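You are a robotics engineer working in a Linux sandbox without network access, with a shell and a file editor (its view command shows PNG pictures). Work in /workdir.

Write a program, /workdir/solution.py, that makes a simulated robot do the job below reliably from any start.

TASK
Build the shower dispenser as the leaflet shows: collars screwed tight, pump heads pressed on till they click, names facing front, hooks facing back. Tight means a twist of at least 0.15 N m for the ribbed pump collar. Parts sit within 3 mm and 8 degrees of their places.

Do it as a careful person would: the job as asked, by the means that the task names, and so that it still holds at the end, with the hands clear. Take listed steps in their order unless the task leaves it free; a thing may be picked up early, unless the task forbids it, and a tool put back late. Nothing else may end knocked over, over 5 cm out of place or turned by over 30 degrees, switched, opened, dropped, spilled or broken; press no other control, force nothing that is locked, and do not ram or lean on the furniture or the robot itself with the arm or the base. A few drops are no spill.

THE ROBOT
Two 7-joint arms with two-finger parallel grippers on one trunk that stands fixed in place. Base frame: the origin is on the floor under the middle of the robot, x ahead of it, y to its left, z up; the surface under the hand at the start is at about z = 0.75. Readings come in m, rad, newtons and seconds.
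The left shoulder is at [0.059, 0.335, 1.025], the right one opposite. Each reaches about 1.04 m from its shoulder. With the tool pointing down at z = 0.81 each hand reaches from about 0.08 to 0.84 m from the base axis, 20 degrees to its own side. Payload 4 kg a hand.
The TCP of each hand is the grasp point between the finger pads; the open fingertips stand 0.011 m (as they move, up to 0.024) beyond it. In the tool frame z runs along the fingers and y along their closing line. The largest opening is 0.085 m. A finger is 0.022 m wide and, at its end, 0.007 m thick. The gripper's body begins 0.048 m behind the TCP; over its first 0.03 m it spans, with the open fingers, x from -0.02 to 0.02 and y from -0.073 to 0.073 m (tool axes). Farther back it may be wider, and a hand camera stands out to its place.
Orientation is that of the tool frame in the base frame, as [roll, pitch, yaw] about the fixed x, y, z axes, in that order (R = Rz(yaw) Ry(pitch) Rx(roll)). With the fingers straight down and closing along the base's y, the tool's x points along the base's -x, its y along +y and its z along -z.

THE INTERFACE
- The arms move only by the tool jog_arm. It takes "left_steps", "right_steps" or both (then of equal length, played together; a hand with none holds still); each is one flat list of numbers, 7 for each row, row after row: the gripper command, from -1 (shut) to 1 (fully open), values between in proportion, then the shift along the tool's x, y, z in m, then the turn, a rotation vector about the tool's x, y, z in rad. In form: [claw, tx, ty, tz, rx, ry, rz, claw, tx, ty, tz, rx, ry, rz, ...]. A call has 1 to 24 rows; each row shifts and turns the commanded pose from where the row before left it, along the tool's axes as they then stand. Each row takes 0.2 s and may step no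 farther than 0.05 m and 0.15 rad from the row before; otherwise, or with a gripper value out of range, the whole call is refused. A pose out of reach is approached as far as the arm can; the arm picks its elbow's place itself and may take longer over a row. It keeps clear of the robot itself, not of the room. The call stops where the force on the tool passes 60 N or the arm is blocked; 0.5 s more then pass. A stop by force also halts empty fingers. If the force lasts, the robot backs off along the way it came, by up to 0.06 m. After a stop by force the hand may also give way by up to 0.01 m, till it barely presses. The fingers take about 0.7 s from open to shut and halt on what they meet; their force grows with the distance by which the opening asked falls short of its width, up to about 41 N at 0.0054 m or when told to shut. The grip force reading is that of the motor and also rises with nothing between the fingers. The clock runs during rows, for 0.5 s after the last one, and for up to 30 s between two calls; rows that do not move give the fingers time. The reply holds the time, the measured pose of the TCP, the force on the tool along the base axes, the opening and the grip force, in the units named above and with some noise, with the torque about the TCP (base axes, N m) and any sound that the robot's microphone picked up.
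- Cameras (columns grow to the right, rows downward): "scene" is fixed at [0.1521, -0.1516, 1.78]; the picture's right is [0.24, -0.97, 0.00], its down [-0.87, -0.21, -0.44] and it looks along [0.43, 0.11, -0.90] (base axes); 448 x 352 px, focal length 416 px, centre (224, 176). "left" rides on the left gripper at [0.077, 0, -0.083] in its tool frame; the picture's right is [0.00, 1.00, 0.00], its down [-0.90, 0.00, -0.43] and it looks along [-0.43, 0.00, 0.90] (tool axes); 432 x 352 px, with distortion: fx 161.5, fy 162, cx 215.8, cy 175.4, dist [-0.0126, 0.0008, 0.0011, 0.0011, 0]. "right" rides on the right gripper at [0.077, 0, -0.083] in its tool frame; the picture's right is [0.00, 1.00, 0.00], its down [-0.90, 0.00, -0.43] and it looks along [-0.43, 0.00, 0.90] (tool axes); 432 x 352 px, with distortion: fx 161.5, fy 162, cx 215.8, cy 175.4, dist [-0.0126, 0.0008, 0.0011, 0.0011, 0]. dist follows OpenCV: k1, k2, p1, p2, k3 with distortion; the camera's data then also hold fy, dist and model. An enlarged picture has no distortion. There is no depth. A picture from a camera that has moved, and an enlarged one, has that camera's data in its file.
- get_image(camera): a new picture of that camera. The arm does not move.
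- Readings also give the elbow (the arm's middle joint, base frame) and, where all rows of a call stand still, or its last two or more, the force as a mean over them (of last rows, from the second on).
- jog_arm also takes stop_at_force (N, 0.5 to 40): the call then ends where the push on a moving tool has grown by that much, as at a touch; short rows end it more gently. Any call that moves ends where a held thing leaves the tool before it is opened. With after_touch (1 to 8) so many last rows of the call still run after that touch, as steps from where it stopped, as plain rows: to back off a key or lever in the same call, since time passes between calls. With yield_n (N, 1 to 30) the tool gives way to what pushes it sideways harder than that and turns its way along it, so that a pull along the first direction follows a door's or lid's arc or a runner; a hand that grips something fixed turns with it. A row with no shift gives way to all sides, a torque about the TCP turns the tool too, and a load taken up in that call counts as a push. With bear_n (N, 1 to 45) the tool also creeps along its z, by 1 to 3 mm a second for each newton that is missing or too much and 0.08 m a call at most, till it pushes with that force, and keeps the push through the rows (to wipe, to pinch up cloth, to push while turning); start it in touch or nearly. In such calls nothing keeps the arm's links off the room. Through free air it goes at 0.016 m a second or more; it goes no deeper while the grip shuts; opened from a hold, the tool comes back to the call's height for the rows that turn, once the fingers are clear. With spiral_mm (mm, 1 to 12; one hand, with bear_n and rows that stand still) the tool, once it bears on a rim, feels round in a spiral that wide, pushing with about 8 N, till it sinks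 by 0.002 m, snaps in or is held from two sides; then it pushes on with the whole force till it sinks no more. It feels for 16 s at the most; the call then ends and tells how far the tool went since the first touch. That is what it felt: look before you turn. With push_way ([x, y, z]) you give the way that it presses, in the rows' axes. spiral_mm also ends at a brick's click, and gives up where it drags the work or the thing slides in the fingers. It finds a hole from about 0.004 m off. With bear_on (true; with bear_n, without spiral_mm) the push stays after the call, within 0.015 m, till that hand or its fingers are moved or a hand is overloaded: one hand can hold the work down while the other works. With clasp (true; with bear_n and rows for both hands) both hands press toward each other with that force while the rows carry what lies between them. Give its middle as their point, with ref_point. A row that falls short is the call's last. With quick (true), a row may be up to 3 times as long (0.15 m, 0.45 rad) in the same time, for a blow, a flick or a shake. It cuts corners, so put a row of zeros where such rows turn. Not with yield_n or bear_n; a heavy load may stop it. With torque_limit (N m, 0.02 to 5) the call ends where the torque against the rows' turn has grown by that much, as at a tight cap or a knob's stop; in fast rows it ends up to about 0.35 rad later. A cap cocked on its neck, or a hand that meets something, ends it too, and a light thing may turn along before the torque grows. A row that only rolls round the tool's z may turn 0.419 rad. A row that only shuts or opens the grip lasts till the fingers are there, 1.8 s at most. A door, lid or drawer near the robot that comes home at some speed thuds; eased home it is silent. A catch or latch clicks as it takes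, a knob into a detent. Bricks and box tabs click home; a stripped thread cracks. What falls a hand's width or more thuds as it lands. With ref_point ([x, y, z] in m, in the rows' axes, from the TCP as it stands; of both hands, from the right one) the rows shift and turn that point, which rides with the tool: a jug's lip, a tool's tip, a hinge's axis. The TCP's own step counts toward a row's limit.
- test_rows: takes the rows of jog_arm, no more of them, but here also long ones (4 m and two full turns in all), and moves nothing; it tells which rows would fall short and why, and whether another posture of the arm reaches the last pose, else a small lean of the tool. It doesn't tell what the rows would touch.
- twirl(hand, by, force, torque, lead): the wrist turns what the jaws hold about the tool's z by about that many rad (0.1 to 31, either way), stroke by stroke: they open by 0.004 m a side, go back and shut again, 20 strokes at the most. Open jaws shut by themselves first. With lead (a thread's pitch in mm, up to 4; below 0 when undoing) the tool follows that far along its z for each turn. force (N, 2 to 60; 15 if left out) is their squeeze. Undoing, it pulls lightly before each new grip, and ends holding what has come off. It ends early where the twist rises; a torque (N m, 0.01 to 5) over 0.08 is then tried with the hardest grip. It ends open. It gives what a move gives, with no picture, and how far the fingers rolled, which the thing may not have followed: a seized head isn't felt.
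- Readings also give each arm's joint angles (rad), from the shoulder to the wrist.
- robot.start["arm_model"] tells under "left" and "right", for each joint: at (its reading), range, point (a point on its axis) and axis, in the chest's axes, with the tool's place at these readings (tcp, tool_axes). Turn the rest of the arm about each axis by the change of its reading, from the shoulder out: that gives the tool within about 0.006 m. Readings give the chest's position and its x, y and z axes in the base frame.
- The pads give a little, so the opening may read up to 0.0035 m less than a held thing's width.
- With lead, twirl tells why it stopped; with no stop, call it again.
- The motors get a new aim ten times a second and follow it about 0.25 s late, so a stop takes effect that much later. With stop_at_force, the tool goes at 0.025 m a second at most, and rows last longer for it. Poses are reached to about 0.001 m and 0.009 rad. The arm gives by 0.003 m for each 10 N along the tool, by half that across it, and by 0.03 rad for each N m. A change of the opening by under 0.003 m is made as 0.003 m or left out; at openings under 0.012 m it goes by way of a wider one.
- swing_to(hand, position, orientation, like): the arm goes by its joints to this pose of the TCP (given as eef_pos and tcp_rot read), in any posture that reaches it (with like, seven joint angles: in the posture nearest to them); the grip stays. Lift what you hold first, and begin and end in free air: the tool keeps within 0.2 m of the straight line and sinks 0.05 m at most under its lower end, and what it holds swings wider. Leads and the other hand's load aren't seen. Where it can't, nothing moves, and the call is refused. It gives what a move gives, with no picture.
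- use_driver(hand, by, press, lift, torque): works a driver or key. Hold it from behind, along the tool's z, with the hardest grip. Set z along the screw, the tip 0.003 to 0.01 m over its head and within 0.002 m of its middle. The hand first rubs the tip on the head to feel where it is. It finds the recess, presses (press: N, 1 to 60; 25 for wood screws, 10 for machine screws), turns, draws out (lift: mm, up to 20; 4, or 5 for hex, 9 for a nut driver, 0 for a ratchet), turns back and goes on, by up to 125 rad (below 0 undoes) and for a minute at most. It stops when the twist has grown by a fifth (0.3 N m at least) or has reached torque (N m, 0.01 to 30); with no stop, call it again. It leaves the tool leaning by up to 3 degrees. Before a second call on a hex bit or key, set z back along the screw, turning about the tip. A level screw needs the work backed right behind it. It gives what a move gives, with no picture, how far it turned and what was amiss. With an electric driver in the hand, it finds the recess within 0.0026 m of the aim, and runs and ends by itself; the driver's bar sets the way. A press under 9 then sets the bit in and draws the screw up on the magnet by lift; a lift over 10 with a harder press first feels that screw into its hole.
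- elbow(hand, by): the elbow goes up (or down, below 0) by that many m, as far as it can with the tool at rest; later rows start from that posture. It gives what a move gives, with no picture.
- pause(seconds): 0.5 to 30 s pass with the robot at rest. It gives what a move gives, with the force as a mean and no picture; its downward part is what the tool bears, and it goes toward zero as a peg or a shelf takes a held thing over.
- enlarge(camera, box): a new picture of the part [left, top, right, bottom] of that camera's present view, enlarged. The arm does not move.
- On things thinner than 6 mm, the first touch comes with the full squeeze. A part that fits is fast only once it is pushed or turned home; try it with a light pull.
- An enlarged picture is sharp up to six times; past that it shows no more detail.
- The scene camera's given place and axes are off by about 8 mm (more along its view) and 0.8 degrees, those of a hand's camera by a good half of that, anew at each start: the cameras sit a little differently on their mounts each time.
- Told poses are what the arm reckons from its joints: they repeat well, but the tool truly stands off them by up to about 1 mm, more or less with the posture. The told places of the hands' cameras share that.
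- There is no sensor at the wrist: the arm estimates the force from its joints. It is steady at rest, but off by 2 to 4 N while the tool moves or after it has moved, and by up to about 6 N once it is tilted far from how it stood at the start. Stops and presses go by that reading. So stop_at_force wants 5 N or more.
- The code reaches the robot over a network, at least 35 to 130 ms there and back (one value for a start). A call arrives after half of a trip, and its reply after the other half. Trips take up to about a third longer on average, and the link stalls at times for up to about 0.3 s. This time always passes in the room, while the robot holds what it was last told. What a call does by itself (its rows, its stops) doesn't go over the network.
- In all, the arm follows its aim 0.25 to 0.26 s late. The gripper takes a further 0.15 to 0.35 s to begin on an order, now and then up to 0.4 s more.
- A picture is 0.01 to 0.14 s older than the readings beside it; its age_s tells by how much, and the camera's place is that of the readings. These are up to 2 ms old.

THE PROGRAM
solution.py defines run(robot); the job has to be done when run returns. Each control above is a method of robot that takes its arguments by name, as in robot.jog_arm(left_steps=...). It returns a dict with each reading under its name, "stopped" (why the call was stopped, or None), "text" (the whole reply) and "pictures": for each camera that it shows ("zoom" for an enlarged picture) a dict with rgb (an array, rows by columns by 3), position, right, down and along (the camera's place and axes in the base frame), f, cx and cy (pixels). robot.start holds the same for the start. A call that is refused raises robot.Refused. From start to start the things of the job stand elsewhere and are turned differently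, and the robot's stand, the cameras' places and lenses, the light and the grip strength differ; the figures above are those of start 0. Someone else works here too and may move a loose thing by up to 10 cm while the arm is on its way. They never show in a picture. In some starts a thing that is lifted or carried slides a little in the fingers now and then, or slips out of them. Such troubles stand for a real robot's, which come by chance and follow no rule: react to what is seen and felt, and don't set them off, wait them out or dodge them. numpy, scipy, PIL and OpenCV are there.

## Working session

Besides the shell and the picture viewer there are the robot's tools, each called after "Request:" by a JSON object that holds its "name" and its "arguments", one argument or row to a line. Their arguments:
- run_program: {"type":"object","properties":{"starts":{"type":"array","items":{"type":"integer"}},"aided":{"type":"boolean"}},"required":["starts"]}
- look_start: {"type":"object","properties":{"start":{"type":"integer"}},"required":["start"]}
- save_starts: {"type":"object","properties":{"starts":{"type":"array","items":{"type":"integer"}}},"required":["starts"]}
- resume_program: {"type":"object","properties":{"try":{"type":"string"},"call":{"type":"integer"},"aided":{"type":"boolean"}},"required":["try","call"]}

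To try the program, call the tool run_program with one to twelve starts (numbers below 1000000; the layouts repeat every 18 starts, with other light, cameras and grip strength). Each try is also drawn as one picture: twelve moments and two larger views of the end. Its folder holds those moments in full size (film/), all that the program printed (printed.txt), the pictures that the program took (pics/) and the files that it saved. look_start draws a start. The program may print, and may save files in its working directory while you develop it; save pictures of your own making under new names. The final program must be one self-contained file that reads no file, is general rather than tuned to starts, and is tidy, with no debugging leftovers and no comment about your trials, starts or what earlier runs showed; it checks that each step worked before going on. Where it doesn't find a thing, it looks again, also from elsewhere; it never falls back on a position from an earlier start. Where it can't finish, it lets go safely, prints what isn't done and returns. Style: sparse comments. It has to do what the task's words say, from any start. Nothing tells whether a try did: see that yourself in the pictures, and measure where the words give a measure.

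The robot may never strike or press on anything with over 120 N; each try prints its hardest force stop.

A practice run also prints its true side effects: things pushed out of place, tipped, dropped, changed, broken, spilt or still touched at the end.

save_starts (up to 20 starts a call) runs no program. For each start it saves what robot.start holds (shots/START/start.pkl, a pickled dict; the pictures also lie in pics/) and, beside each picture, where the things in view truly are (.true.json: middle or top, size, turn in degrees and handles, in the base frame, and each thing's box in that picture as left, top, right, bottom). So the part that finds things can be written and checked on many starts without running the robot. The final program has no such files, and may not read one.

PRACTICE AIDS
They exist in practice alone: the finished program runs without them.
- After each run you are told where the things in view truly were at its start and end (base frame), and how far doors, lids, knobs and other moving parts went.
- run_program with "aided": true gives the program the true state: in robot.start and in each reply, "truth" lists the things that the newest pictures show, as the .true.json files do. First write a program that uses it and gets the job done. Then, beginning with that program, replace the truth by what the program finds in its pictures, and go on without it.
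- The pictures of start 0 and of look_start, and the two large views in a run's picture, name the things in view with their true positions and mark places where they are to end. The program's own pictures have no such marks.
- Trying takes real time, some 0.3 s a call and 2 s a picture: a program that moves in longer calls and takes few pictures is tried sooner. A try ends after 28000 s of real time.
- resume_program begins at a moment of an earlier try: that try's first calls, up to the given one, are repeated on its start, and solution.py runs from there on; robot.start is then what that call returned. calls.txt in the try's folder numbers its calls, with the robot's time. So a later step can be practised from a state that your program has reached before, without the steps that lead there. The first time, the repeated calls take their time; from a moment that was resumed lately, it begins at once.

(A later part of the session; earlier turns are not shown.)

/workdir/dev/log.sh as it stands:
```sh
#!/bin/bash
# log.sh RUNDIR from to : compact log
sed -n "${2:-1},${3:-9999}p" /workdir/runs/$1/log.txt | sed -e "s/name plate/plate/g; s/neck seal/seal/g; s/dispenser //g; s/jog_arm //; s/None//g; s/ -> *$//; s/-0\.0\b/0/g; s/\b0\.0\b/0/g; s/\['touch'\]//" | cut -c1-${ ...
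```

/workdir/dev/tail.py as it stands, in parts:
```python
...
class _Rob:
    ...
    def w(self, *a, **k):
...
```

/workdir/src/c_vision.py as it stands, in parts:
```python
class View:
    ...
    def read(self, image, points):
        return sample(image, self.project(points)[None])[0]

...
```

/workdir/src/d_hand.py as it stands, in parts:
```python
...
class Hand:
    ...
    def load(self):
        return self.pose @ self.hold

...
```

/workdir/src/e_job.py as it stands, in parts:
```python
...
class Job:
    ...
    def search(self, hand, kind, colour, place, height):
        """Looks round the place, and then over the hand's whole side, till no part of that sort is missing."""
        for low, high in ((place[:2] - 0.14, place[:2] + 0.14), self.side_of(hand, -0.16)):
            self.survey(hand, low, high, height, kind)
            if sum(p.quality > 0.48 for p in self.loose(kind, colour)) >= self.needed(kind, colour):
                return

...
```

```bash
cd /workdir; sed -n 255,284p src/e_job.py; wc -l runs/017_*/log.txt; cat runs/017_start50/printed.txt; bash dev/log.sh 017_start50 1 200 170
```

```text
                return

    # Picking up and setting down

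    def grasp_for(self, hand, part, pose, slant):
        """The room round the best grasp of about that slant on the part in that pose, and the grasp."""
        kind, options = part.kind, []
        grasps = [grasp for grasp in kind.grasps if abs(grasp.slant - slant) <= 10]
        wish = QUARTER if kind is BOTTLES else max(0, hand.least_yaw(pose[:3, 3]) + 0.2)
        floor = apply(pose, kind.shape.cloud)[:, 2].min()
        for grasp in grasps:
            tool, points = pose @ grasp.pose, gripper_points(grasp.width + 12 * MM)
            if hand.suits(tool) and apply(tool, points)[:, 2].min() > floor - 0.5 * MM:
                room = self.clearance(hand, apply(tool, np.vstack([points, points - 0.02 * Z])), part)
                awkward = abs(hand.side * hand.attitude(tool)[1] - wish) - 3 * tool[2, 0]
                options.append((min(room, 6 * MM) - awkward * MM, room, grasp))
        return max(options, key=lambda option: option[0])[1:] if options else (-1, None)

    def miss(self, part, why):
        self.parts.remove(part)
        self.misses.append(part)
        raise Lost(f"the {part} {why}")

    def look_closely(self, hand, part):
        level = self.level(hand)
        view = hand.look(part.cloud[part.cloud[:, 2] > level + part.rest.hidden], 12 * MM)
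        tries = [refined(part.kind, part.rest, level, shifted(part.pose, shift * 3 * MM), [view], part.colour)
                 for shift in (0 * X, X, -X, Y, -Y)]
        best = max(tries, key=lambda again: again.quality)
        if best.quality < 0.42 - 0.06 * self.times_missed(part):
   488 runs/017_start38/log.txt
   421 runs/017_start39/log.txt
   161 runs/017_start41/log.txt
   428 runs/017_start43/log.txt
   468 runs/017_start44/log.txt
   124 runs/017_start50/log.txt
  2090 total
Looking again, as the blue bottle has slipped out.
Looking again, as the blue bottle has slipped out.
Looking again, as no bottle is found.
Looking again, as no bottle is found.
Looking again, as no bottle is found.
Looking again, as no bottle is found.
Stopped, as a bottle can't be fitted. Not done: the right bottle, the middle bottle, the left bottle, the right neck seal, the middle neck seal, the left neck seal, the left pump, the middle pump, the right pump, the left collar, the middle collar, the right collar, the left pump head, the middle pump head, the right pump head, the left hook, the right hook
real 1124 cpu 347
17/7  > 5 [528.8 -85.8 817.6] w0.0 F [0.3, 1.6, -0.1] 
19/8 calibrate
19/8 mount [ 4.8 -4.6  7.2 -4.1  6.5  7.2] base [540.7 24.2 793.8|0 0 -0.1]
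21/9 read_leaflet -> (orange green blue)
21/9 *survey r [ 350.7 -545.8] [810.7 -85.8] t=34
44/18  spot 5.8s (pump[438.6 -164.7 762.1|0.2 0.3 0]q0.65 pump[438.6 -245.2 762.4|-0.2 0.1 0]q0.65 pump[439.0 -325.1 762.0|-0.1 0.1 0]q0.61 pump[575.7 -164.0 762.0|0.1 0.
44/18  spot 12.6s (hook[663.3 -285.4 761.5|0 3.0 1.6]q0.65 hook[373.0 -534.1 761.0|3.8 3.3 90.0]q0.59 hook[663.6 -205.2 760.9|-0.1 3.0 -0.4]q0.57 hook[371.8 -205.9 761.1|
44/18  spot 4.8s (collar[588.8 -245.0 759.9|0 0 0]q0.65 collar[588.8 -164.6 759.6|0 0.1 0]q0.59 collar[589.0 -325.1 760.0|0 -0.1 0]q0.57 collar[515.2 -244.5 760.0|0 0 0]q
44/18  spot 19.1s (pump head[518.9 -165.1 760.8|0 0.1 -0.8]q0.63 pump head[518.8 -245.0 760.6|0 0 0.1]q0.58 pump head[518.8 -325.1 760.7|0 0.1 -0.4]q0.56 pump head[585.3 
59/23  > 5 [529.  132.5 818.2] w0.0 F [-0.5, 1.4, 1.3] 
61/24 calibrate
61/24 mount [-2.5  0.9 -0.9 -7.8 -9.8  7.8] base [541.4 23.1 794.4|0 0 0]
61/24 *survey l [351.4 133.1] [811.4 593.1] t=125
80/33  spot 9.8s (orange bottle[607.7 416.4 761.3|0 -0.2 24.1]q0.62 orange bottle[746.8 145.4 761.1|-0.4 1.1 84.3]q0.05)
80/33  spot 8.6s (green bottle[649.5 204.2 762.5|-0.4 -0.2 0.1]q0.60 green bottle[459.1 419.9 783.1|-77.0 87.1 -168.4]q0.02 green bottle[725.3 137.8 760.4|0.1 -0.2 33.8]q
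80/33  spot 8.8s (blue bottle[411.4 394.2 760.9|-0.2 -0.2 2.7]q0.62)
80/33  spot 3.7s (orange plate[454.9 204.4 763.0|-0.1 -0.3 -0.2]q0.50 orange plate[738.5 158.5 762.4|0.1 -0.1 166.0]q0.05 orange plate[631.6 427.1 762.6|-0.3 1.4 23.3]q0.
80/33  spot 2.9s (green plate[454.3 364.2 762.4|-0.4 0.1 0.5]q0.54 green plate[734.0 138.9 762.3|0.1 -0.1 169.3]q0.02 green plate[690.7 192.0 762.9|0 0.4 10.5]q0.01 green
80/33  spot 3.0s (blue plate[454.5 284.4 762.6|-0.3 0.1 0.3]q0.58 blue plate[440.9 401.8 762.4|0.1 0.5 14.3]q0.00 blue plate[408.6 368.2 762.4|0.2 -0.2 101.1]q0.00 blue p
80/33  spot 4.8s (seal[534.4 364.6 770.2|0 0 0]q0.68 seal[534.5 284.6 770.2|0 0 0]q0.67 seal[534.6 204.6 770.3|0 0 0]q0.64 seal[718.6 227.6 770.2|0 0 0]q0.16 seal[743.5 1
80/33 *mount_part l plate -1 t=150
80/33  *pick l blue plate[454.5 284.4 762.6|-0.3 0.1 0.3]q0.58 t=150
83/34   look_closely blue plate[454.2 284.9 763.1|-0.1 -0.4 0.1]q0.84
83/34      true-est blue plate [ 0.9  0.1 -1.2] yaw -90.0 tilt 0
89/35   LIH blue plate q0.83 [0 0 43.5|-179.7 0 180.0] w40.0
89/35      true-est blue plate [ 0.6 -0.3 -1.8] yaw -90.0 tilt 0
89/35  *put l -1 t=193
92/36    base True q0.92 [541.2 25.1 794.4|0 0 0.1]
93/37    LIH blue plate q0.86 [-0.1 0.1 43.6|-179.7 0 180.0] w40.0
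93/37       true-est blue plate [ 0.7  0.  -1.3] yaw -90.0 tilt 0
93/37   seat [494.3 -43.0 766.4|0 0 0.1]
96/37    > 6 [494.7 -43.6 811.1] w40.0 F [-0.5, -1.5, 2.5] 
96/37   lower_in over 1.1 off [ 0.6 -0.7]
99/38   inspect blue plate[494.9 -43.9 766.4|0 0 0]q0.87 -> True
99/38      true-est blue plate [ 0.1 -0.1 -0.5] yaw -90.0 tilt 0
99/38 *mount_part l plate 0 t=208
99/38  *pick l green plate[454.3 364.2 762.4|-0.4 0.1 0.5]q0.54 t=208
102/39   look_closely green plate[454.4 364.5 762.8|-0.4 -0.3 0.3]q0.68
102/39      true-est green plate [ 0.7  0.4 -0.9] yaw -90.0 tilt 0
108/40   LIH green plate q0.72 [0.1 0.1 43.5|-180.0 -0.3 -179.7] w40.0
108/40      true-est green plate [ 1.   0.5 -0.9] yaw -90.0 tilt 0
108/40  *put l 0 t=222
113/41    base True q0.90 [541.3 25.1 794.4|0 0 0.1]
114/42    LIH green plate q0.79 [0.1 0.3 43.9|-180.0 -0.2 -179.7] w40.0
114/42       true-est green plate [ 0.6  0.4 -1.9] yaw -90.0 tilt 0
114/42   seat [494.3 25.0 766.4|0 0 0.1]
116/42   lower_in over 0.1 off [ 0.3 -0.4]
119/43   inspect green plate[494.9 24.3 766.5|0 0 0.1]q0.86 -> True
119/43      true-est green plate [ 0.1 -0.3 -0.6] yaw -90.0 tilt 0
119/43 *mount_part l plate 1 t=239
119/43  *pick l orange plate[454.9 204.4 763.0|-0.1 -0.3 -0.2]q0.50 t=239
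122/44   look_closely orange plate[454.6 205.0 763.3|-0.1 -0.8 0.2]q0.87
122/44      true-est orange plate [ 0.7  0.  -1.4] yaw -90.0 tilt 0
127/45   LIH orange plate q0.88 [0.4 0.1 43.5|-179.7 -0.2 179.9] w40.0
127/45      true-est orange plate [ 1.2 -0.1 -1.4] yaw -90.0 tilt 0
127/45  *put l 1 t=250
129/46    base True q0.88 [541.4 25.0 794.4|0 0 0.1]
130/47    LIH orange plate q0.87 [0.2 0.2 43.5|-179.7 -0.2 179.9] w40.0
130/47       true-est orange plate [ 1.2 -0.4 -1. ] yaw -90.0 tilt 1
130/47   seat [494.3 93.0 766.4|0 0 0.1]
132/47    > 6 [494.7  92.5 810.9] w40.0 F [0.2, 0.3, 2.2] 
132/47   lower_in over 1.0 off [ 0.3 -0.6]
135/48   inspect orange plate[494.7 92.6 766.5|0 0 0.3]q0.87 -> True
135/48      true-est orange plate [ 0.3 -0.6 -0.6] yaw -90.0 tilt 0
135/48 *mount_part l bottle -1 t=262
135/48  *pick l blue bottle[411.4 394.2 760.9|-0.2 -0.2 2.7]q0.62 t=262
138/49   look_closely blue bottle[410.7 393.7 761.3|0.4 -0.3 3.1]q0.70
138/49      true-est blue bottle [ 1.5  1.7 -2. ] yaw 93.0 tilt 0
144/50   LIH blue bottle q0.56 [-0.3 1.7 61.9|180.0 -0.1 -90.1] w46.1
144/50      true-est blue bottle [ 1.8  1.4 -2. ] yaw 93.0 tilt 0
144/50  *put l -1 t=277
145/50    >  [410.4 393.2 935.3] w30.1 F [-0.2, -1.8, -0.6] ['stopped in row 5 (left hand): the held thing left the tool; the commanded pose is now the measured one']
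145/50    !! aim_at the blue bottle has slipped out w30.1 [410.4 393.2 935.3|-179.4 0.4 -86.9]
145/50   !! put the blue bottle has slipped out w30.1 [410.4 393.2 935.3|-179.4 0.4 -86.9]
146/50  *search l bottle blue [410.4 393.2 935.3] 0.2050 t=280
146/50   *survey l [270.4 253.2] [550.4 533.2] 0.2050 bottle t=280
155/54    spot 1.9s (blue bottle[418.5 378.3 760.9|-0.4 -0.2 82.7]q0.62)
155/54  *pick l blue bottle[418.5 378.3 760.9|-0.4 -0.2 82.7]q0.62 t=294
158/55   look_closely blue bottle[417.4 377.4 761.3|-0.5 -0.5 83.0]q0.71
158/55      true-est blue bottle [ 1.   1.9 -2. ] yaw 83.0 tilt 0
163/56   LIH blue bottle q0.54 [0.4 1.6 64.6|-179.9 0.1 180.0] w46.1
163/56      true-est blue bottle [ 1.4  1.7 -1.3] yaw 83.0 tilt 0
163/56  *put l -1 t=308
164/56    >  [442.3 265.4 948.1] w22.7 F [0.2, 1.6, 0.4] ['heard: thud', 'stopped in row 11 (left hand): the held thing left the tool; the commanded pose is now the measu
164/56    !! aim_at the blue bottle has slipped out w22.7 [442.3 265.4 948.1|-179.9 0.5 -94.9]
164/56   !! put the blue bottle has slipped out w22.7 [442.3 265.4 948.1|-179.9 0.5 -94.9]
165/56  >  [442.3 265.3 948.1] w55.2 F [-0.1, 1.6, 0.2] ['heard: thud, thud']
165/56  *search l bottle blue [442.3 265.4 948.1] 0.2200 t=313
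165/56   *survey l [302.3 125.4] [582.3 405.4] 0.2200 bottle t=313
174/60    spot 1.1s ()
174/60    spot 1.6s (seal[534.4 284.7 770.5|0 0 0]q0.70 seal[534.1 364.3 770.6|0 0 0]q0.70 seal[534.5 204.6 770.3|0 0 0]q0.68 seal[341.3 378.3 770.3|0 0 0]q0.25 seal[341.
174/60   *survey l [ 351.4 -136.9] [811.4 593.1] 0.2200 bottle t=326
204/75    spot 15.9s (orange bottle[607.9 416.4 761.4|-0.1 -0.2 24.2]q0.63 orange bottle[744.1 -34.9 751.8|-0.4 1.0 -0.2]q0.06 orange bottle[747.8 150.4 760.5|0 -0.2 65.4
204/75    spot 25.0s (green bottle[649.5 205.3 762.1|0.6 -0.2 0.1]q0.55 green bottle[742.8 -81.4 750.8|0.8 -0.2 82.0]q0.05 green bottle[744.0 116.2 751.6|-0.1 1.0 0.1]q0.
204/75    spot 19.9s (blue bottle[753.3 -127.2 760.2|-0.8 0.2 -1.0]q0.05 blue bottle[742.4 96.1 750.5|0.4 0.3 80.4]q0.03 blue bottle[492.4 -33.6 760.5|-0.7 1.4 10.8]q0.00
204/75    spot 8.0s (seal[534.6 364.7 770.2|0 0 0]q0.69 seal[534.6 284.7 770.2|0 0 0]q0.64 seal[534.5 204.6 770.3|0 0 0]q0.64 seal[758.9 -131.9 770.4|0 0 0]q0.00 seal[758
204/75  *search l bottle blue [701.2 520.4 979.9] 0.2350 t=369
204/75   *survey l [561.2 380.4] [841.2 660.4] 0.2350 bottle t=369
212/79    spot 1.6s (orange bottle[608.1 416.3 761.6|-0.3 -0.3 24.4]q0.70)
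212/79    spot 0.9s ()
212/79   *survey l [ 351.4 -136.9] [811.4 593.1] 0.2350 bottle t=409
242/94    spot 16.3s (orange bottle[607.8 416.4 761.5|0 -0.1 24.2]q0.64 orange bottle[744.5 -21.9 751.5|-0.5 1.0 -0.7]q0.06 orange bottle[743.0 143.9 750.6|0.5 -0.4 81.0]
242/94    spot 15.2s (green bottle[649.8 205.2 762.4|0.5 -0.3 0.2]q0.57 green bottle[744.3 122.2 751.4|1.1 -1.1 89.2]q0.03 green bottle[750.1 -66.4 761.3|-0.1 -0.2 0.1]q0
242/94    spot 18.5s (blue bottle[736.5 -134.5 760.3|-0.6 -1.2 -0.2]q0.03 blue bottle[743.3 97.1 750.1|-0.3 -0.8 79.1]q0.02 blue bottle[493.3 -33.7 759.9|-0.2 0.6 11.0]q0
242/94    spot 7.7s (seal[534.6 364.6 770.3|0 0 0]q0.70 seal[534.7 204.5 770.3|0 0 0]q0.65 seal[534.7 284.6 770.3|0 0 0]q0.65 seal[758.9 -131.9 770.4|0 0 0]q0.00 seal[758
242/94  *search l bottle blue [701.7 519.7 995.5] 0.2500 t=453
242/94   *survey l [561.7 379.7] [841.7 659.7] 0.2500 bottle t=453
250/98    spot 1.7s (orange bottle[608.1 416.3 761.1|-0.2 -0.3 24.2]q0.71)
250/98    spot 0.9s ()
250/98   *survey l [ 351.4 -136.9] [811.4 593.1] 0.2500 bottle t=493
284/113    spot 14.9s (orange bottle[608.0 416.4 761.2|0 -0.2 24.2]q0.65 orange bottle[751.5 -24.4 761.1|0 0.2 2.3]q0.06 orange bottle[742.7 143.2 750.5|1.4 -0.2 80.6]q0.
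284/113    spot 14.3s (green bottle[649.9 205.2 762.0|0.5 -0.2 0]q0.58 green bottle[750.3 -65.5 760.9|0 -0.4 90.0]q0.03 green bottle[744.4 122.3 750.7|1.6 -1.5 88.3]q0.03
284/113    spot 19.5s (blue bottle[752.4 -131.6 760.5|-0.2 1.3 80.0]q0.07 blue bottle[742.7 107.3 750.7|1.2 0.1 79.7]q0.03 blue bottle[493.2 -38.8 760.0|0.4 0.3 23.6]q0.0
284/113    spot 8.0s (seal[534.7 364.5 770.2|0 0 0]q0.68 seal[534.7 284.5 770.4|0 0 0]q0.64 seal[534.7 204.4 770.4|0 0 0]q0.64 seal[758.9 -131.9 770.4|0 0 0]q0.00 seal[75
284/113  *search l bottle blue [ 695.1  519.  1009.4] 0.2650 t=542
284/113   *survey l [555.1 379. ] [835.1 659. ] 0.2650 bottle t=542
292/117    spot 1.8s (orange bottle[607.9 416.4 761.3|-0.2 -0.1 24.0]q0.69)
292/117    spot 1.0s ()
292/117   *survey l [ 351.4 -136.9] [811.4 593.1] 0.2650 bottle t=582
325/132    spot 16.1s (orange bottle[608.0 416.5 761.6|0 -0.2 24.3]q0.65 orange bottle[752.0 -23.7 760.2|-1.5 0.9 4.0]q0.05 orange bottle[748.4 145.0 760.2|0.9 0.1 88.7]q
325/132    spot 14.7s (green bottle[649.9 205.0 762.1|0.4 -0.2 0]q0.59 green bottle[744.1 122.1 751.5|1.6 -1.4 89.4]q0.03 green bottle[724.9 -80.7 775.1|178.2 88.1 165.1]
325/132    spot 18.2s (blue bottle[736.5 -134.4 760.3|-0.4 -0.8 -0.4]q0.05 blue bottle[729.6 114.2 750.7|-1.1 -0.3 59.1]q0.02 blue bottle[493.9 -35.5 761.0|0.1 -0.3 10.6]
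325/132    spot 7.4s (seal[534.7 364.4 770.1|0 0 0]q0.68 seal[534.8 204.4 770.6|0 0 0]q0.65 seal[534.8 284.4 770.4|0 0 0]q0.63 seal[756.4 -131.9 770.4|0 0 0]q0.00 seal[75
325/132  !! mount_part a bottle can't be fitted w85.1 [690.3 516.5 1024.2|-179.8 0 -160.3]
```

```bash
cd /workdir; for r in runs/014_* runs/016_* runs/017_*; do echo "== $r"; grep -n "left the tool" $r/log.txt | sed -e 's/; the commanded.*//; s/jog_arm//; s/stopped in //; s/the held thing left the tool//' | cut -c1-150; done; cat runs/017_start{38,39,44}/printed.txt | cut -c1-150
```

```text
== runs/014_start21
== runs/014_start24
== runs/014_start28
== runs/014_start29
== runs/014_start36
== runs/014_start37
== runs/016_start38
102:224/87   >   [607.2  35.6 932.9] w10.1 F [-0.7, 2.4, 0.2] ['heard: thud', 'row 8 (left hand): 
== runs/016_start39
== runs/016_start40
== runs/016_start41
95:179/63   >   [632.8 345.5 932.7] w0.0 F [0.4, 0.4, 0.7] ['heard: thud', 'row 8 (left hand): 
105:191/65   >   [609.3 166.6 934. ] w32.8 F [-0.2, 1.4, -0.1] ['heard: thud', 'row 7 (left hand): 
412:912/311   >   [ 596.6 -332.6  824.2] w43.2 F [-1.3, 0.0, 3.1] ['row 4 (right hand): 
== runs/016_start42
151:235/72   >   [536.5 134.2 816.8] w0.0 F [1.0, 1.1, 0.0] ['row 5 (left hand): 
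== runs/016_start43
== runs/016_start44
== runs/016_start45
== runs/016_start48
== runs/016_start49
== runs/016_start50
94:162/55   >   [598.9 123.2 933.7] w35.2 F [0.9, 0.1, 0.0] ['heard: thud', 'row 9 (left hand): 
375:731/238   >   [536.3  -8.6 943.2] w0.0 F [0.9, 1.2, -0.2] ['heard: thud', 'row 16 (right hand): 
== runs/016_start54
== runs/017_start38
185:322/94   >   [534.1 265.3 816.7] w15.5 F [-0.5, 0.4, 0.0] ['row 4 (left hand): 
299:511/130    >   [ 590.1 -344.3  913.7] w0.0 F [-0.3, 2.0, -2.3] ['row 6 (right hand): 
== runs/017_start39
== runs/017_start41
== runs/017_start43
== runs/017_start44
== runs/017_start50
72:145/50    >   [410.4 393.2 935.3] w30.1 F [-0.2, -1.8, -0.6] ['row 5 (left hand): 
84:164/56    >   [442.3 265.4 948.1] w22.7 F [0.2, 1.6, 0.4] ['heard: thud', 'row 11 (left hand): 
Looking again, as the neck seal has slipped out.
Looking again, as the neck seal has slipped out.
Looking again, as the neck seal has slipped out.
Looking again, as the neck seal has slipped out.
Looking again, as the neck seal has slipped out.
Looking again, as the neck seal has slipped out.
Looking again, as the collar has slipped out.
Looking again, as the pump head isn't in its seat.
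Looking again, as the pump head isn't gripped.
Looking again, as the pump head isn't gripped.
Looking again, as no pump head is found.
Looking again, as no pump head is found.
Looking again, as no pump head is found.
Looking again, as no pump head is found.
Looking again, as no pump head is found.
Looking again, as no pump head is found.
Stopped, as a pump head can't be fitted. Not done: the right pump head, the left hook, the right hook
real 4509 cpu 807
Looking again, as the neck seal has slipped out.
Looking again, as the collar isn't where it was.
Looking again, as the hook isn't where it was.
Looking again, as the hook isn't where it was.
real 3159 cpu 390
Looking again, as no name plate is found.
solution.py:1498: UserWarning: Gimbal lock detected. Setting third angle to zero since it is not possible to uniquely determine all angles.
  if isinstance(x, (list, tuple)): return '(' + ' '.join(_f(v) for v in x[:5]) + ')'
Looking again, as the neck seal has slipped out.
Looking again, as the neck seal has slipped out.
Looking again, as the neck seal has slipped out.
Looking again, as the neck seal has slipped out.
Looking again, as the collar isn't gripped.
real 3071 cpu 264
```

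```bash
cd /workdir; cat > tmp/col.py <<'E'
import sys,pickle,numpy as np,re
for run in sys.argv[1:]:
    L=open(f'/workdir/runs/{run}/log.txt').read().split('\n'); C=pickle.load(open(f'/workdir/runs/{run}/log.pkl','rb'))['calls']
    on=False
    for l in L:
        if '*mount_part' in l: on='collar' in l; 
        if not on: continue
        if '*put' in l: print(); print(run,l.split('*')[1],end=' ')
        if 'lower_in over' in l or 'screw over' in l: print('<'+l.split(None,1)[1].strip()+'>',end=' ')
        m=re.search(r"\[ *([-\d.]+) +([-\d.]+) +([-\d.]+) *\] w([\d.]+) F \[(.*?)\] \['(STOP)?', 'T([-\d.]+) yaw([-\d]+)'(.*)\]",l)
        if m: print(f"{'S' if m[6] else ''}{m[7].replace('0.','.')}@{m[8]}/{float(m[3])-860:.1f}{m[9]}",end=' ')
        if 'true-est' in l and 'collar' in l: print('Y'+l.split('yaw')[1].split()[0],end=' ')
E
python3 tmp/col.py 017_start39 017_start44 017_start38 017_start43
```

```text
Y-91.0 Y-91.0 
017_start39 put r 1 t=662 Y-46.0 <lower_in over 8.1 off [-0.1  0.4]> -.03@-57/17.0 .10@-57/14.1 .03@-57/11.7 S-.24@-13/9.8 .25@-17/9.5 .29@-21/9.2 .32@-26/8.7 .17@-30/8.1 .20@-34/7.6 S-.05@-37/7.8 .51@-40/7.6 .70@-44/7.6 .55@-49/7.5 <screw over -3.8> Y115.0 Y115.0 
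017_start39 put r 0 t=780 Y115.0 <lower_in over 11.9 off [-0.   0.4]> -.02@-57/16.1 .08@-88/15.8 -.10@-57/13.7 .05@-88/13.4 .08@-57/10.8 .16@-88/10.5 S.06@80/9.1 .10@76/8.9 .17@72/8.2 .32@67/8.1 .37@63/8.1 .48@59/8.0 .58@55/7.9 .66@51/7.8 <screw over -2.4> Y115.0 Y115.0 
017_start39 put r -1 t=906 Y115.0 Y115.0 <lower_in over 8.2 off [-0.5  0.3]> -.01@-57/16.4 .00@-98/15.6 .09@-57/12.9 .12@-98/12.5 .10@-57/10.0 .08@-98/9.6 S-.09@107/8.3 .15@104/8.3 .31@100/8.0 .47@96/7.9 .61@92/7.8 .74@88/7.7 <screw over -2.6> Y-90.0 Y-90.0 
017_start44 put r 1 t=842 Y-90.0 <lower_in over 12.3 off [0.2 0.2]> .20@-57/16.3 .10@-88/16.0 .10@-57/14.1 .16@-88/13.7 S.13@172/13.3 .01@168/13.0 .12@164/13.0 .21@160/13.0 .14@155/12.9 .26@-61/10.6 .08@-92/10.3 S.15@158/9.5 .16@154/9.1 .22@149/9.0 .09@145/8.9 .15@141/8.9 S.03@88/8.6 .39@84/8.5 .45@80/8.2 .45@75/7.7 .45@71/7.0 .02@66/6.5 .49@63/6.3 .70@59/6.2 <screw over -4.0> Y77.0 Y77.0 Y77.0 
017_start44 put r 0 t=1019 Y77.0 <lower_in over 12.9 off [-0.3  0.7]> .20@-57/15.9 .04@-98/15.5 S.06@105/14.4 .19@101/14.2 .02@97/14.1 .18@93/14.1 .26@88/14.0 .15@84/14.0 .30@80/13.9 .33@75/13.9 .11@71/13.9 .19@67/14.1 .23@-77/12.9 .33@-108/12.0 .22@-57/8.7 .38@-98/8.4 S.03@108/7.8 .29@105/7.7 .52@100/7.6 .59@96/7.6 .79@92/7.4 <screw over -3.1> Y79.0 Y79.0 
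017_start44 put r -1 t=1149 Y79.0 <lower_in over 8.3 off [-0.5  0.3]> .16@-57/17.1 .16@-108/16.6 .20@-57/14.2 .20@-109/13.8 S.19@107/13.5 .15@103/13.3 .09@99/13.3 .11@95/13.2 .15@91/13.2 .20@-85/11.6 .27@-115/11.3 S-.08@149/11.7 .51@146/11.5 .67@142/11.5 1.01@138/11.3 <screw over 0.8> Y-90.0 Y-90.0 
017_start38 put r 1 t=798 Y-90.0 <lower_in over 8.6 off [-0.5 -0.3]> .13@-57/16.4 .00@-88/16.1 .13@-57/13.6 -.06@-88/13.3 -.12@-57/10.3 -.06@-88/10.1 S-.11@65/7.3 .40@62/7.2 .40@58/7.1 .52@54/7.1 .74@50/7.0 <screw over -2.8> Y69.0 Y69.0 
017_start38 put r 0 t=927 Y69.0 Y69.0 
017_start38 put r 0 t=967 Y69.0 <lower_in over 13.0 off [-0.2  0.1]> .02@-57/16.4 .13@-98/16.0 .12@-57/13.5 .06@-98/13.1 S.09@38/12.6 .12@34/12.4 .05@30/12.4 .05@26/12.3 .10@21/12.3 -.01@-82/11.4 S-.12@84/10.7 .23@80/10.5 .53@77/10.3 .41@72/10.0 .37@68/9.2 .34@63/8.6 .18@59/7.9 .18@54/7.4 S-.04@45/5.7 .26@42/5.7 .63@38/5.5 .60@34/5.1 .44@29/4.3 <screw over -5.9> Y69.0 Y69.0 
017_start38 put r -1 t=1104 Y69.0 <lower_in over 12.6 off [-0.2 -0.1]> .02@-57/16.2 .01@-109/15.7 .05@-57/12.7 .09@-108/12.3 -.02@-57/9.7 .01@-109/9.2 S-.15@141/8.6 .24@138/8.7 .38@134/8.4 .36@129/7.9 .32@125/7.2 .21@120/6.5 .22@116/5.9 .19@112/5.5 .61@108/5.3 .72@104/5.2 .89@100/5.0 <screw over -5.5> Y-90.0 Y-90.0 
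017_start43 put r 1 t=641 Y-90.0 Y-90.0 <lower_in over 8.5 off [-0.2 -0.2]> S.18@-33/16.4 .22@-38/16.2 .24@-42/16.2 .14@-46/16.1 .10@-50/16.1 -.19@-82/15.9 .13@-57/12.8 .04@-78/12.7 S.08@115/12.3 .14@111/12.1 .21@107/12.0 .01@102/12.0 -.15@98/12.0 S.16@74/11.9 .18@70/11.7 .15@66/11.7 .10@61/11.7 .06@57/11.7 .20@-66/10.5 S.10@124/9.3 .22@120/8.9 .15@116/8.9 .08@111/8.8 .11@107/8.8 S-.11@30/8.7 .26@27/8.5 .39@23/8.5 .57@19/8.4 .56@15/8.0 .49@10/7.9 <screw over -2.2> Y67.0 Y67.0 
017_start43 put r 0 t=801 Y67.0 <lower_in over 7.5 off [0.5 0.7]> .01@-57/14.5 .17@-88/14.1 -.04@-57/11.1 .03@-88/10.9 S-.01@157/10.2 .00@153/10.0 .00@148/9.7 .03@144/9.7 -.09@140/9.6 S-.04@18/8.9 -.05@14/8.6 .03@9/8.6 .03@5/8.4 .07@1/8.3 .05@-82/7.6 S.15@114/6.8 .07@110/6.7 -.08@105/6.6 -.01@101/6.6 .02@97/6.6 S-.19@67/6.1 .31@64/5.7 .50@60/5.6 .46@56/5.5 .74@52/5.4 <screw over -3.7> Y67.0 Y68.0 
017_start43 put r -1 t=935 Y68.0 <lower_in over 8.1 off [-0.4  0.5]> .05@-57/13.4 -.01@-98/13.2 .02@-57/10.8 -.05@-98/10.3 .01@-57/7.9 .08@-98/7.4 S-.14@104/6.4 .23@100/6.1 .39@96/6.0 .50@92/5.9 .63@88/5.8 .79@84/5.7 <screw over -1.8> 
```

```bash
cd /workdir; for r in 38 43 39 44; do echo "=== $r"; awk '/\*mount_part/{on=($0 ~ /head/)} on' runs/017_start$r/log.txt | grep -v "true-est\|spot\|look_closely\|\*pick\|survey\|mount_part\|base True" | sed -e "s/jog_arm //; s/pump head/hd/g; s/\['touch'\]//; s/-0\.0\b/0/g; s/  */ /g" | head -${N:-42} | cut -c1-130; done
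```

```text
=== 38
643/144 LIH hd q0.76 [0.1 0.2 28.3|179.5 0.1 179.5] w24.8
643/144 *put r 1 t=1228
647/146 LIH hd q0.74 [0 -0.2 28.3|179.5 0.1 179.5] w24.8
647/146 seat [544.6 -4.1 879.9|0.0 0.0 -0.3]
650/146 > 6 [544.5 -4.6 916.2] w24.8 F [-0.3, 1.3, 1.0] 
650/146 lower_in over 8.0 off [-0.2 -0.1]
651/146 > 14 [544.8 -3.4 915.6] w24.8 F [-0.6, 1.6, 1.4] 
659/146 press hd[544.6 -4.1 879.9|0.0 0.0 -0.3]q0.74 -> -0.0052
659/146 !! put the hd isn't in its seat w0.0 [545.1 -3.1 943.4|-179.9 0.0 179.4]
660/146 *search r hd None [545.1 -3.1 943.4] 0.2050 t=1256
709/166 > 6 [427.9 -46.8 782.4] w37.2 F [-0.5, 1.5, 0.9] 
711/166 !! pick the hd isn't gripped w36.7 [427.8 -46.4 813.6|-179.9 0.2 -138.9]
712/166 *search r hd None [427.8 -46.4 813.6] 0.2200 t=1370
761/186 > 6 [428.3 -47. 782.5] w36.7 F [-0.4, 0.9, 0.0] 
763/186 !! pick the hd isn't gripped w36.7 [428.4 -46.7 813.5|179.9 -0.1 -138.7]
764/186 *search r hd None [428.4 -46.7 813.5] 0.2350 t=1486
814/207 LIH hd q0.75 [0.0 0.0 28.5|179.8 -0.1 179.5] w24.8
814/207 *put r 1 t=1599
818/209 LIH hd q0.73 [0 0.0 28.6|179.8 -0.2 179.4] w24.8
818/209 seat [544.9 -4.0 879.9|0.0 0.0 -0.3]
821/209 > 6 [544.6 -3.9 915.7] w24.8 F [-0.1, 1.3, 0.3] 
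821/209 lower_in over 7.2 off [-0.2 0.2]
822/209 > 14 [544.8 -3.3 913.3] w24.8 F [0.4, 1.4, -1.0] 
827/209 > 6 [546.7 -3.9 928.2] w0.0 F [0.3, 2.1, 0.2] 
828/209 > 40 [547.5 -3.4 924. ] w0.0 F [0.2, 0.8, 1.2] ['heard: snap', 'touch']
830/209 > 6 [544.5 -4.1 924.1] w0.0 F [1.3, 0.7, -0.4] 
831/209 press hd[544.9 -4.0 879.9|0.0 0.0 -0.3]q0.73 -> 0.0012
832/210 inspect hd[544.4 -4.5 880.0|-0.2 0.0 -0.4]q0.76 -> True
843/212 LIH hd q0.66 [-0.4 -0.1 28.0|-179.7 -0.1 164.8] w23.9
843/212 *put r 0 t=1646
847/214 LIH hd q0.66 [-0.6 0.1 28.0|-179.8 -0.1 164.7] w23.9
847/214 seat [544.5 -72.4 879.9|0.0 0.0 -0.4]
852/214 > 6 [544.2 -72.5 915. ] w23.9 F [-1.2, 0.3, -0.8] 
852/214 lower_in over 7.1 off [ 0.4 -0.2]
853/214 > 14 [543.8 -72.2 913.2] w23.9 F [0.2, 1.5, -0.3] 
858/214 > 6 [545.1 -71.5 928.9] w0.0 F [0.0, 2.4, -0.4] 
859/214 > 40 [545. -70.6 923.9] w0.0 F [-0.5, 1.9, 2.0] ['heard: snap', 'touch']
861/214 > 6 [545. -73. 924.2] w0.0 F [-0.7, 1.8, -0.3] 
862/214 press hd[544.5 -72.4 879.9|0.0 0.0 -0.4]q0.66 -> 0.0013
863/215 inspect hd[544.3 -71.9 880.0|-0.3 0.0 -0.5]q0.75 -> True
864/215 *search r hd None [544.7 -72.9 944.1] 0.2050 t=1681
903/234 *search r hd None [660.8 -8.8 965.1] 0.2200 t=1748
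=== 43
566/115 LIH hd q0.73 [0.1 0.0 28.2|179.9 0.0 180.0] w24.8
566/115 *put r 1 t=1049
570/117 LIH hd q0.69 [0.1 -0.3 28.2|179.9 0.0 -180.0] w24.8
570/117 seat [543.8 47.4 880.0|0.0 0.0 -1.8]
573/117 > 6 [543.8 47.9 915.5] w24.8 F [-3.0, 1.4, -0.4] 
573/117 lower_in over 7.3 off [-0.2 0.4]
574/117 > 14 [543.6 47.8 914.5] w24.8 F [-2.7, 1.9, -0.8] 
581/117 > 6 [544.4 47.2 930.2] w0.0 F [-3.0, 2.1, -0.3] 
582/117 > 40 [543.9 47.9 924.5] w0.0 F [-2.9, 0.4, 2.5] ['heard: snap', 'touch']
584/117 > 6 [545.1 47.5 924.5] w0.0 F [-3.1, 0.9, 0.1] 
585/117 press hd[543.8 47.4 880.0|0.0 0.0 -1.8]q0.69 -> 0.0015
586/118 inspect hd[542.8 47.4 880.1|-0.1 0 -1.9]q0.78 -> True
595/120 LIH hd q0.74 [-0.5 -0.1 28.0|-179.8 0.0 -179.7] w24.8
595/120 *put r 0 t=1094
599/122 LIH hd q0.70 [-0.4 -0.1 28.1|-179.8 0 -179.6] w24.8
599/122 seat [542.2 -20.6 880.0|0.0 0.0 -1.1]
601/122 > 6 [542.4 -20. 915.5] w24.8 F [-0.4, -0.4, 0.5] 
601/122 lower_in over 7.4 off [0.6 0.4]
602/122 > 14 [543.3 -19.3 915. ] w24.8 F [0.1, 0.1, 1.3] 
607/122 > 6 [542.3 -20.8 934. ] w0.0 F [-2.7, 0.7, 2.3] 
608/122 press hd[542.2 -20.6 880.0|0.0 0.0 -1.1]q0.70 -> 0.0110
611/123 !! pick the hd isn't where it was w36.7 [542.5 -20.7 949.7|-179.8 0.0 179.0]
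612/123 *search r hd None [542.5 -20.7 949.7] 0.2200 t=1121
656/143 !! pick the hd isn't where it was w36.7 [520.2 -373.5 819.9|179.8 -0.1 -180.0]
657/143 *search r hd None [ 520.2 -373.5 819.9] 0.2350 t=1223
705/164 LIH hd q0.65 [1.0 -0.2 28.5|180.0 0.1 149.7] w24.8
705/164 *put r 0 t=1327
709/166 LIH hd q0.55 [0.4 -0.5 28.3|180.0 0.2 149.7] w24.8
709/166 seat [542.7 -20.8 880.0|0.0 0.0 -1.2]
715/166 > 6 [544.5 -20.2 927.8] w24.8 F [-2.0, 0.5, 2.5] 
716/167 LIH hd q0.33 [-3.1 -1.0 38.0|166.9 21.3 147.3] w24.8
719/167 > 6 [541.4 -17.5 929.4] w24.8 F [-1.0, 0.5, 0.9] 
722/167 > 6 [540.9 -17.5 930.9] w24.8 F [-1.5, 0.3, -0.3] 
725/167 lower_in over -4.2 off [-0.3 0.2]
731/167 press hd[542.7 -20.8 880.0|0.0 0.0 -1.2]q0.33 -> -0.0050
731/167 !! put the hd isn't in its seat w0.0 [542.1 -20.3 943.6|179.8 0.0 148.5]
732/167 *search r hd None [542.1 -20.3 943.6] 0.2500 t=1366
780/186 *search r hd None [ 626. 16.2 1009.9] 0.2650 t=1440
=== 39
526/118 LIH hd q0.76 [-0.2 -0.1 28.3|179.8 0.2 179.5] w24.8
526/118 *put r 1 t=1038
530/120 LIH hd q0.69 [-0.2 0.2 28.3|179.8 0.2 179.4] w24.8
530/120 seat [545.6 95.7 880.0|0.0 0.0 0.2]
533/120 > 6 [545.9 95.7 915.1] w24.8 F [-1.2, -0.2, 2.1] 
533/120 lower_in over 6.8 off [0.3 0.3]
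534/120 > 14 [546.1 96. 912.9] w24.8 F [-1.1, 0.2, 1.4] 
539/120 > 6 [547.1 96.2 928.6] w0.0 F [-0.7, 0.2, 1.1] 
540/120 > 40 [547.4 96. 924.7] w0.0 F [-0.9, -1.4, 3.2] ['heard: snap', 'touch']
542/120 > 6 [545.6 95.9 924.4] w0.0 F [0.2, 0.2, 1.8] 
543/120 press hd[545.6 95.7 880.0|0.0 0.0 0.2]q0.69 -> 0.0014
544/121 inspect hd[545.1 95.8 880.1|-0.1 0.0 -0.2]q0.78 -> True
555/123 LIH hd q0.75 [0 -0.1 28.2|-179.7 0.0 -179.8] w24.8
555/123 *put r 0 t=1084
559/125 LIH hd q0.68 [0.1 0.1 28.4|-179.7 0 -179.8] w24.8
559/125 seat [545.6 27.9 880.0|0.0 0.0 0.1]
562/125 > 6 [546. 27.8 915.8] w24.8 F [-0.1, 0.8, 2.8] 
562/125 lower_in over 7.4 off [ 0.2 -0.2]
563/125 > 14 [545.9 28.3 915. ] w24.8 F [-0.5, 1.0, 2.3] 
568/125 > 6 [545.6 28.7 930.9] w0.0 F [-1.4, 0.8, 1.5] 
569/125 > 40 [545.3 28.8 924.7] w0.0 F [-1.0, 0.8, 4.4] ['heard: snap', 'touch']
573/125 > 6 [546.7 28.1 924.6] w0.0 F [-1.8, 0.6, 2.6] 
576/125 > 6 [545.9 28. 924.5] w0.0 F [-0.7, 0.5, 2.8] 
577/125 press hd[545.6 27.9 880.0|0.0 0.0 0.1]q0.68 -> 0.0015
578/126 inspect hd[545.4 28.2 880.1|0 0 -0.1]q0.75 -> True
587/128 LIH hd q0.76 [0 0.1 27.9|-179.9 -0.1 179.8] w24.8
587/128 *put r -1 t=1134
590/130 LIH hd q0.74 [0.0 0.1 28.1|-180.0 -0.1 179.8] w24.8
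590/130 seat [546.3 -40.1 880.0|0.0 0.0 0.2]
593/130 > 6 [546.4 -39.9 915.6] w24.8 F [-1.1, 1.4, 1.5] 
593/130 lower_in over 7.5 off [0.2 0.2]
594/130 > 14 [547.1 -40. 914.5] w24.8 F [-0.7, 1.1, 2.2] 
599/130 > 6 [547.4 -39.1 931. ] w0.0 F [-2.6, -0.1, 2.4] 
600/130 > 40 [546.8 -39. 924.6] w0.0 F [-3.5, -1.0, 3.6] ['heard: snap', 'touch']
602/130 > 6 [546.7 -40.1 924.8] w0.0 F [-2.1, 0.0, 2.3] 
605/130 > 6 [546.3 -39.5 924.4] w0.0 F [-1.9, -0.1, 2.4] 
606/130 press hd[546.3 -40.1 880.0|0.0 0.0 0.2]q0.74 -> 0.0014
607/131 inspect hd[546.0 -39.6 880.1|-0.1 0.0 0.3]q0.76 -> True
=== 44
657/154 LIH hd q0.74 [-0.1 0.1 28.3|-179.9 -0.4 -179.7] w24.8
657/154 *put r 1 t=1269
661/156 LIH hd q0.70 [-0.1 -0.1 28.4|-179.9 -0.4 -179.5] w24.8
661/156 seat [545.2 -55.6 879.6|0 0.0 -0.1]
665/156 > 6 [545.7 -55.1 915.9] w24.8 F [0.1, 0.3, 1.6] 
665/156 lower_in over 7.9 off [0.8 0.4]
666/156 > 14 [545.8 -54.8 914.5] w24.8 F [0.5, 0.1, 1.4] 
671/156 > 6 [544.8 -55.9 929.9] w0.0 F [1.5, 1.1, 0.3] 
672/156 > 40 [545.8 -55.4 923.5] w0.0 F [-0.4, 0.2, 3.1] ['heard: snap', 'touch']
674/156 > 6 [546.3 -55.3 923.7] w0.0 F [0.7, 0.9, 2.1] 
675/156 press hd[545.2 -55.6 879.6|0 0.0 -0.1]q0.70 -> 0.0011
676/157 inspect hd[545.6 -54.6 879.7|-0.1 0.0 -0.2]q0.76 -> True
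685/159 LIH hd q0.75 [-0.3 0.1 28.1|-179.8 0.3 -179.8] w24.8
685/159 *put r 0 t=1314
689/161 LIH hd q0.75 [-0.2 0.2 28.2|-179.8 0.3 -179.6] w24.8
689/161 seat [545.6 -122.7 879.6|0 0.0 -0.2]
691/161 > 6 [ 545.3 -123.1 915. ] w24.8 F [0.7, 1.0, 1.0] 
691/161 lower_in over 7.2 off [-0.4 -0.3]
692/161 > 14 [ 545.8 -122.5 912.9] w24.8 F [1.9, 1.1, 0.8] 
697/161 > 6 [ 547.3 -122.3 928.2] w0.0 F [0.7, 0.7, 0.8] 
698/161 > 40 [ 547. -121.9 923.5] w0.0 F [-0.9, 0.3, 2.5] ['heard: snap', 'touch']
700/161 > 6 [ 545.6 -122.6 923.9] w0.0 F [0.2, 1.3, 1.0] 
701/161 press hd[545.6 -122.7 879.6|0 0.0 -0.2]q0.75 -> 0.0013
702/162 inspect hd[545.4 -122.8 879.7|-0.2 0.0 -1.0]q0.75 -> True
711/164 LIH hd q0.71 [0.4 0.3 29.0|-179.9 0.5 165.2] w23.9
711/164 *put r -1 t=1355
714/166 LIH hd q0.74 [0.1 0.4 28.7|-179.9 0.5 165.2] w23.9
714/166 seat [544.0 -190.3 879.6|0 0.0 -0.1]
717/166 > 6 [ 543.9 -190.2 915.4] w23.9 F [0.3, 1.1, 1.8] 
717/166 lower_in over 7.1 off [-0.5 0.5]
718/166 > 14 [ 544.6 -190. 912.9] w23.9 F [1.0, 2.0, -0.1] 
723/166 > 6 [ 545.6 -190.1 927.2] w0.0 F [0.1, 1.2, 0.5] 
724/166 > 40 [ 545.2 -189.4 923.8] w0.0 F [0.4, 1.7, 1.5] ['heard: snap', 'touch']
726/166 > 6 [ 543.7 -191.4 923.9] w0.0 F [-0.7, 1.6, 1.4] 
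727/166 press hd[544.0 -190.3 879.6|0 0.0 -0.1]q0.74 -> 0.0013
728/167 inspect hd[544.8 -190.7 879.7|-0.3 0.0 0.4]q0.74 -> True
```

```bash
cd /workdir; for r in 38 39 40 41 42 43 44 45 48 49 50 54; do echo "=== $r"; awk '/\*mount_part|\*fit_part|\*mount/{on=($0 ~ /head/)} on' runs/016_start$r/log.txt | grep "> \|lower_in\|seat \[" | grep -v "look_closely\|inspect\|press" | sed -e "s/jog_arm //; s/pump head/hd/g; s/\['touch'\]//; s/, 'touch'//; s/heard: //; s/-0\.0\b/0/g; s/  */ /g; s/^[0-9]*\/[0-9]* //; s/ F \[[^]]*\]//; s/|.*//; s/lower_in //; s/ off.*//" | head -18 | tr '\n' ' ' | sed 's/seat/\nseat/g' | cut -c1-260; echo; done
```

```text
=== 38
look_in_hand r hdNoneq0.75 [0.4 0.1 28.2 check_base r ((S [542.8 -6.7 916.8 look_in_hand r hdNoneq0.70 [0.6 0 28.4 aim_at r hdNoneq0.70 [0.6 0 28.4 push_home r hdNoneq0.70 [0.5 -0.4 28.3 r hdNoneq0.70 [0.5 -0.4 28.3 > [541.8 -7.1 904.3] w33.2 ['thud'] > 40 [54

=== 39
look_in_hand r hdNoneq0.79 [0.4 0 28.1 check_base r ((S [544.1 92.4 917.0 look_in_hand r hdNoneq0.71 [0.3 0.1 28.2 aim_at r hdNoneq0.71 [0.3 0.1 28.2 > 6 [545.4 93.9 914.9] w24.8  > 30 [546.2 94.3 908.7] w24.8 ['snap'] push_home r hdNoneq0.71 [0.1 0.5 28.0 r h

=== 40
look_in_hand r hdNoneq0.72 [-0.1 0.0 28.6 check_base r ((S [543.9 93.3 916.5 look_in_hand r hdNoneq0.68 [0.1 0.3 29.1 aim_at r hdNoneq0.68 [0.1 0.3 29.1 > 6 [545.1 95.5 916.6] w24.9  > 30 [545.3 95.6 908.9] w24.9 ['snap'] push_home r hdNoneq0.68 [0.1 0.3 29.1 

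=== 41
look_in_hand r hdNoneq0.74 [0.1 0.1 27.9 check_base r ((S [542.1 94.8 917.6 look_in_hand r hdNoneq0.67 [0.4 0.2 28.2 aim_at r hdNoneq0.67 [0.4 0.2 28.2 push_home r hdNoneq0.67 [0.2 0.3 28.2 r hdNoneq0.67 [0.2 0.3 28.2 > 40 [542.7 95.1 900.8] w0.0 [] look_in_ha

=== 42
look_in_hand r hdNoneq0.73 [-0.6 0.1 27.8 check_base r ((S [543.4 -56.7 917.5 look_in_hand r hdNoneq0.67 [-0.6 -0.1 27.9 aim_at r hdNoneq0.67 [-0.6 -0.1 27.9 > 6 [542.5 -55.3 915. ] w24.8  > 30 [543.3 -55.7 908.3] w24.8 ['snap'] push_home r hdNoneq0.67 [-0.5 -

=== 43
look_in_hand r hdNoneq0.74 [-0.1 -0.1 27.7 check_base r ((S [547.7 44.4 917.9 look_in_hand r hdNoneq0.68 [0.3 -0.3 28.0 aim_at r hdNoneq0.68 [0.3 -0.3 28.0 > 6 [546.8 44.7 915.5] w24.8  > 30 [546.8 44.8 908.5] w24.8 ['snap'] push_home r hdNoneq0.68 [0.3 -0.4 2

=== 44
look_in_hand r hdNoneq0.75 [0.1 0.0 27.9 check_base r ((S [544.5 -56.3 916.9 look_in_hand r hdNoneq0.71 [-0.1 0.2 27.8 aim_at r hdNoneq0.71 [-0.1 0.2 27.8 > 6 [542.9 -55.3 915.2] w24.8  > 30 [547.3 -54.3 910.1] w24.8  > 40 [549.4 -53.5 899.3] w24.5 [] push_hom

=== 45
look_in_hand r hdNoneq0.74 [-0.1 0 28.7 check_base r ((S [543.0 43.9 918.6 look_in_hand r hdNoneq0.66 [-0.1 0 28.7 aim_at r hdNoneq0.66 [-0.1 0 28.7 > 6 [542.5 44.1 916.8] w24.9  > 30 [544.8 44.7 909.4] w24.9 ['snap'] push_home r hdNoneq0.66 [-0.1 -0.3 28.6 r 

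=== 48
look_in_hand r hdNoneq0.73 [0.2 0.2 28.0 check_base r ((S [544.0 144.3 917.5 look_in_hand r hdNoneq0.64 [-0.1 -0.2 28.1 aim_at r hdNoneq0.64 [-0.1 -0.2 28.1 > 6 [543.9 146.6 915.7] w24.8  > 30 [544.3 147.1 909.5] w24.8 ['snap'] push_home r hdNoneq0.64 [-0.1 -0

=== 49
look_in_hand r hdNoneq0.74 [0.0 0 28.1 check_base r ((S [542.6 95.8 917.4 look_in_hand r hdNoneq0.66 [0.2 0.0 28.4 aim_at r hdNoneq0.66 [0.2 0.0 28.4 > 6 [544.1 94.8 916.2] w24.8  > 30 [544.9 94.5 907.9] w24.8 ['snap'] push_home r hdNoneq0.66 [0.1 0.3 28.3 r h

=== 50
look_in_hand r hdNoneq0.70 [0.4 -0.2 28.1 check_base r ((S [542.3 92.8 916.9 look_in_hand r hdNoneq0.63 [0.3 -0.3 27.9 aim_at r hdNoneq0.63 [0.3 -0.3 27.9 push_home r hdNoneq0.63 [0.4 0.2 27.9 r hdNoneq0.63 [0.4 0.2 27.9 > 40 [541.7 94. 900.9] w0.0 [] look_in_

=== 54
look_in_hand r hdNoneq0.70 [-0.8 0 27.7 check_base r ((S [543.8 -55.0 916.4 look_in_hand r hdNoneq0.63 [-1.0 0 27.8 aim_at r hdNoneq0.63 [-1.0 0 27.8 > 6 [543.2 -56. 915.5] w24.8  > 30 [543.9 -55.2 908.9] w24.8 ['snap'] push_home r hdNoneq0.63 [-1.0 -0.5 27.8 
```

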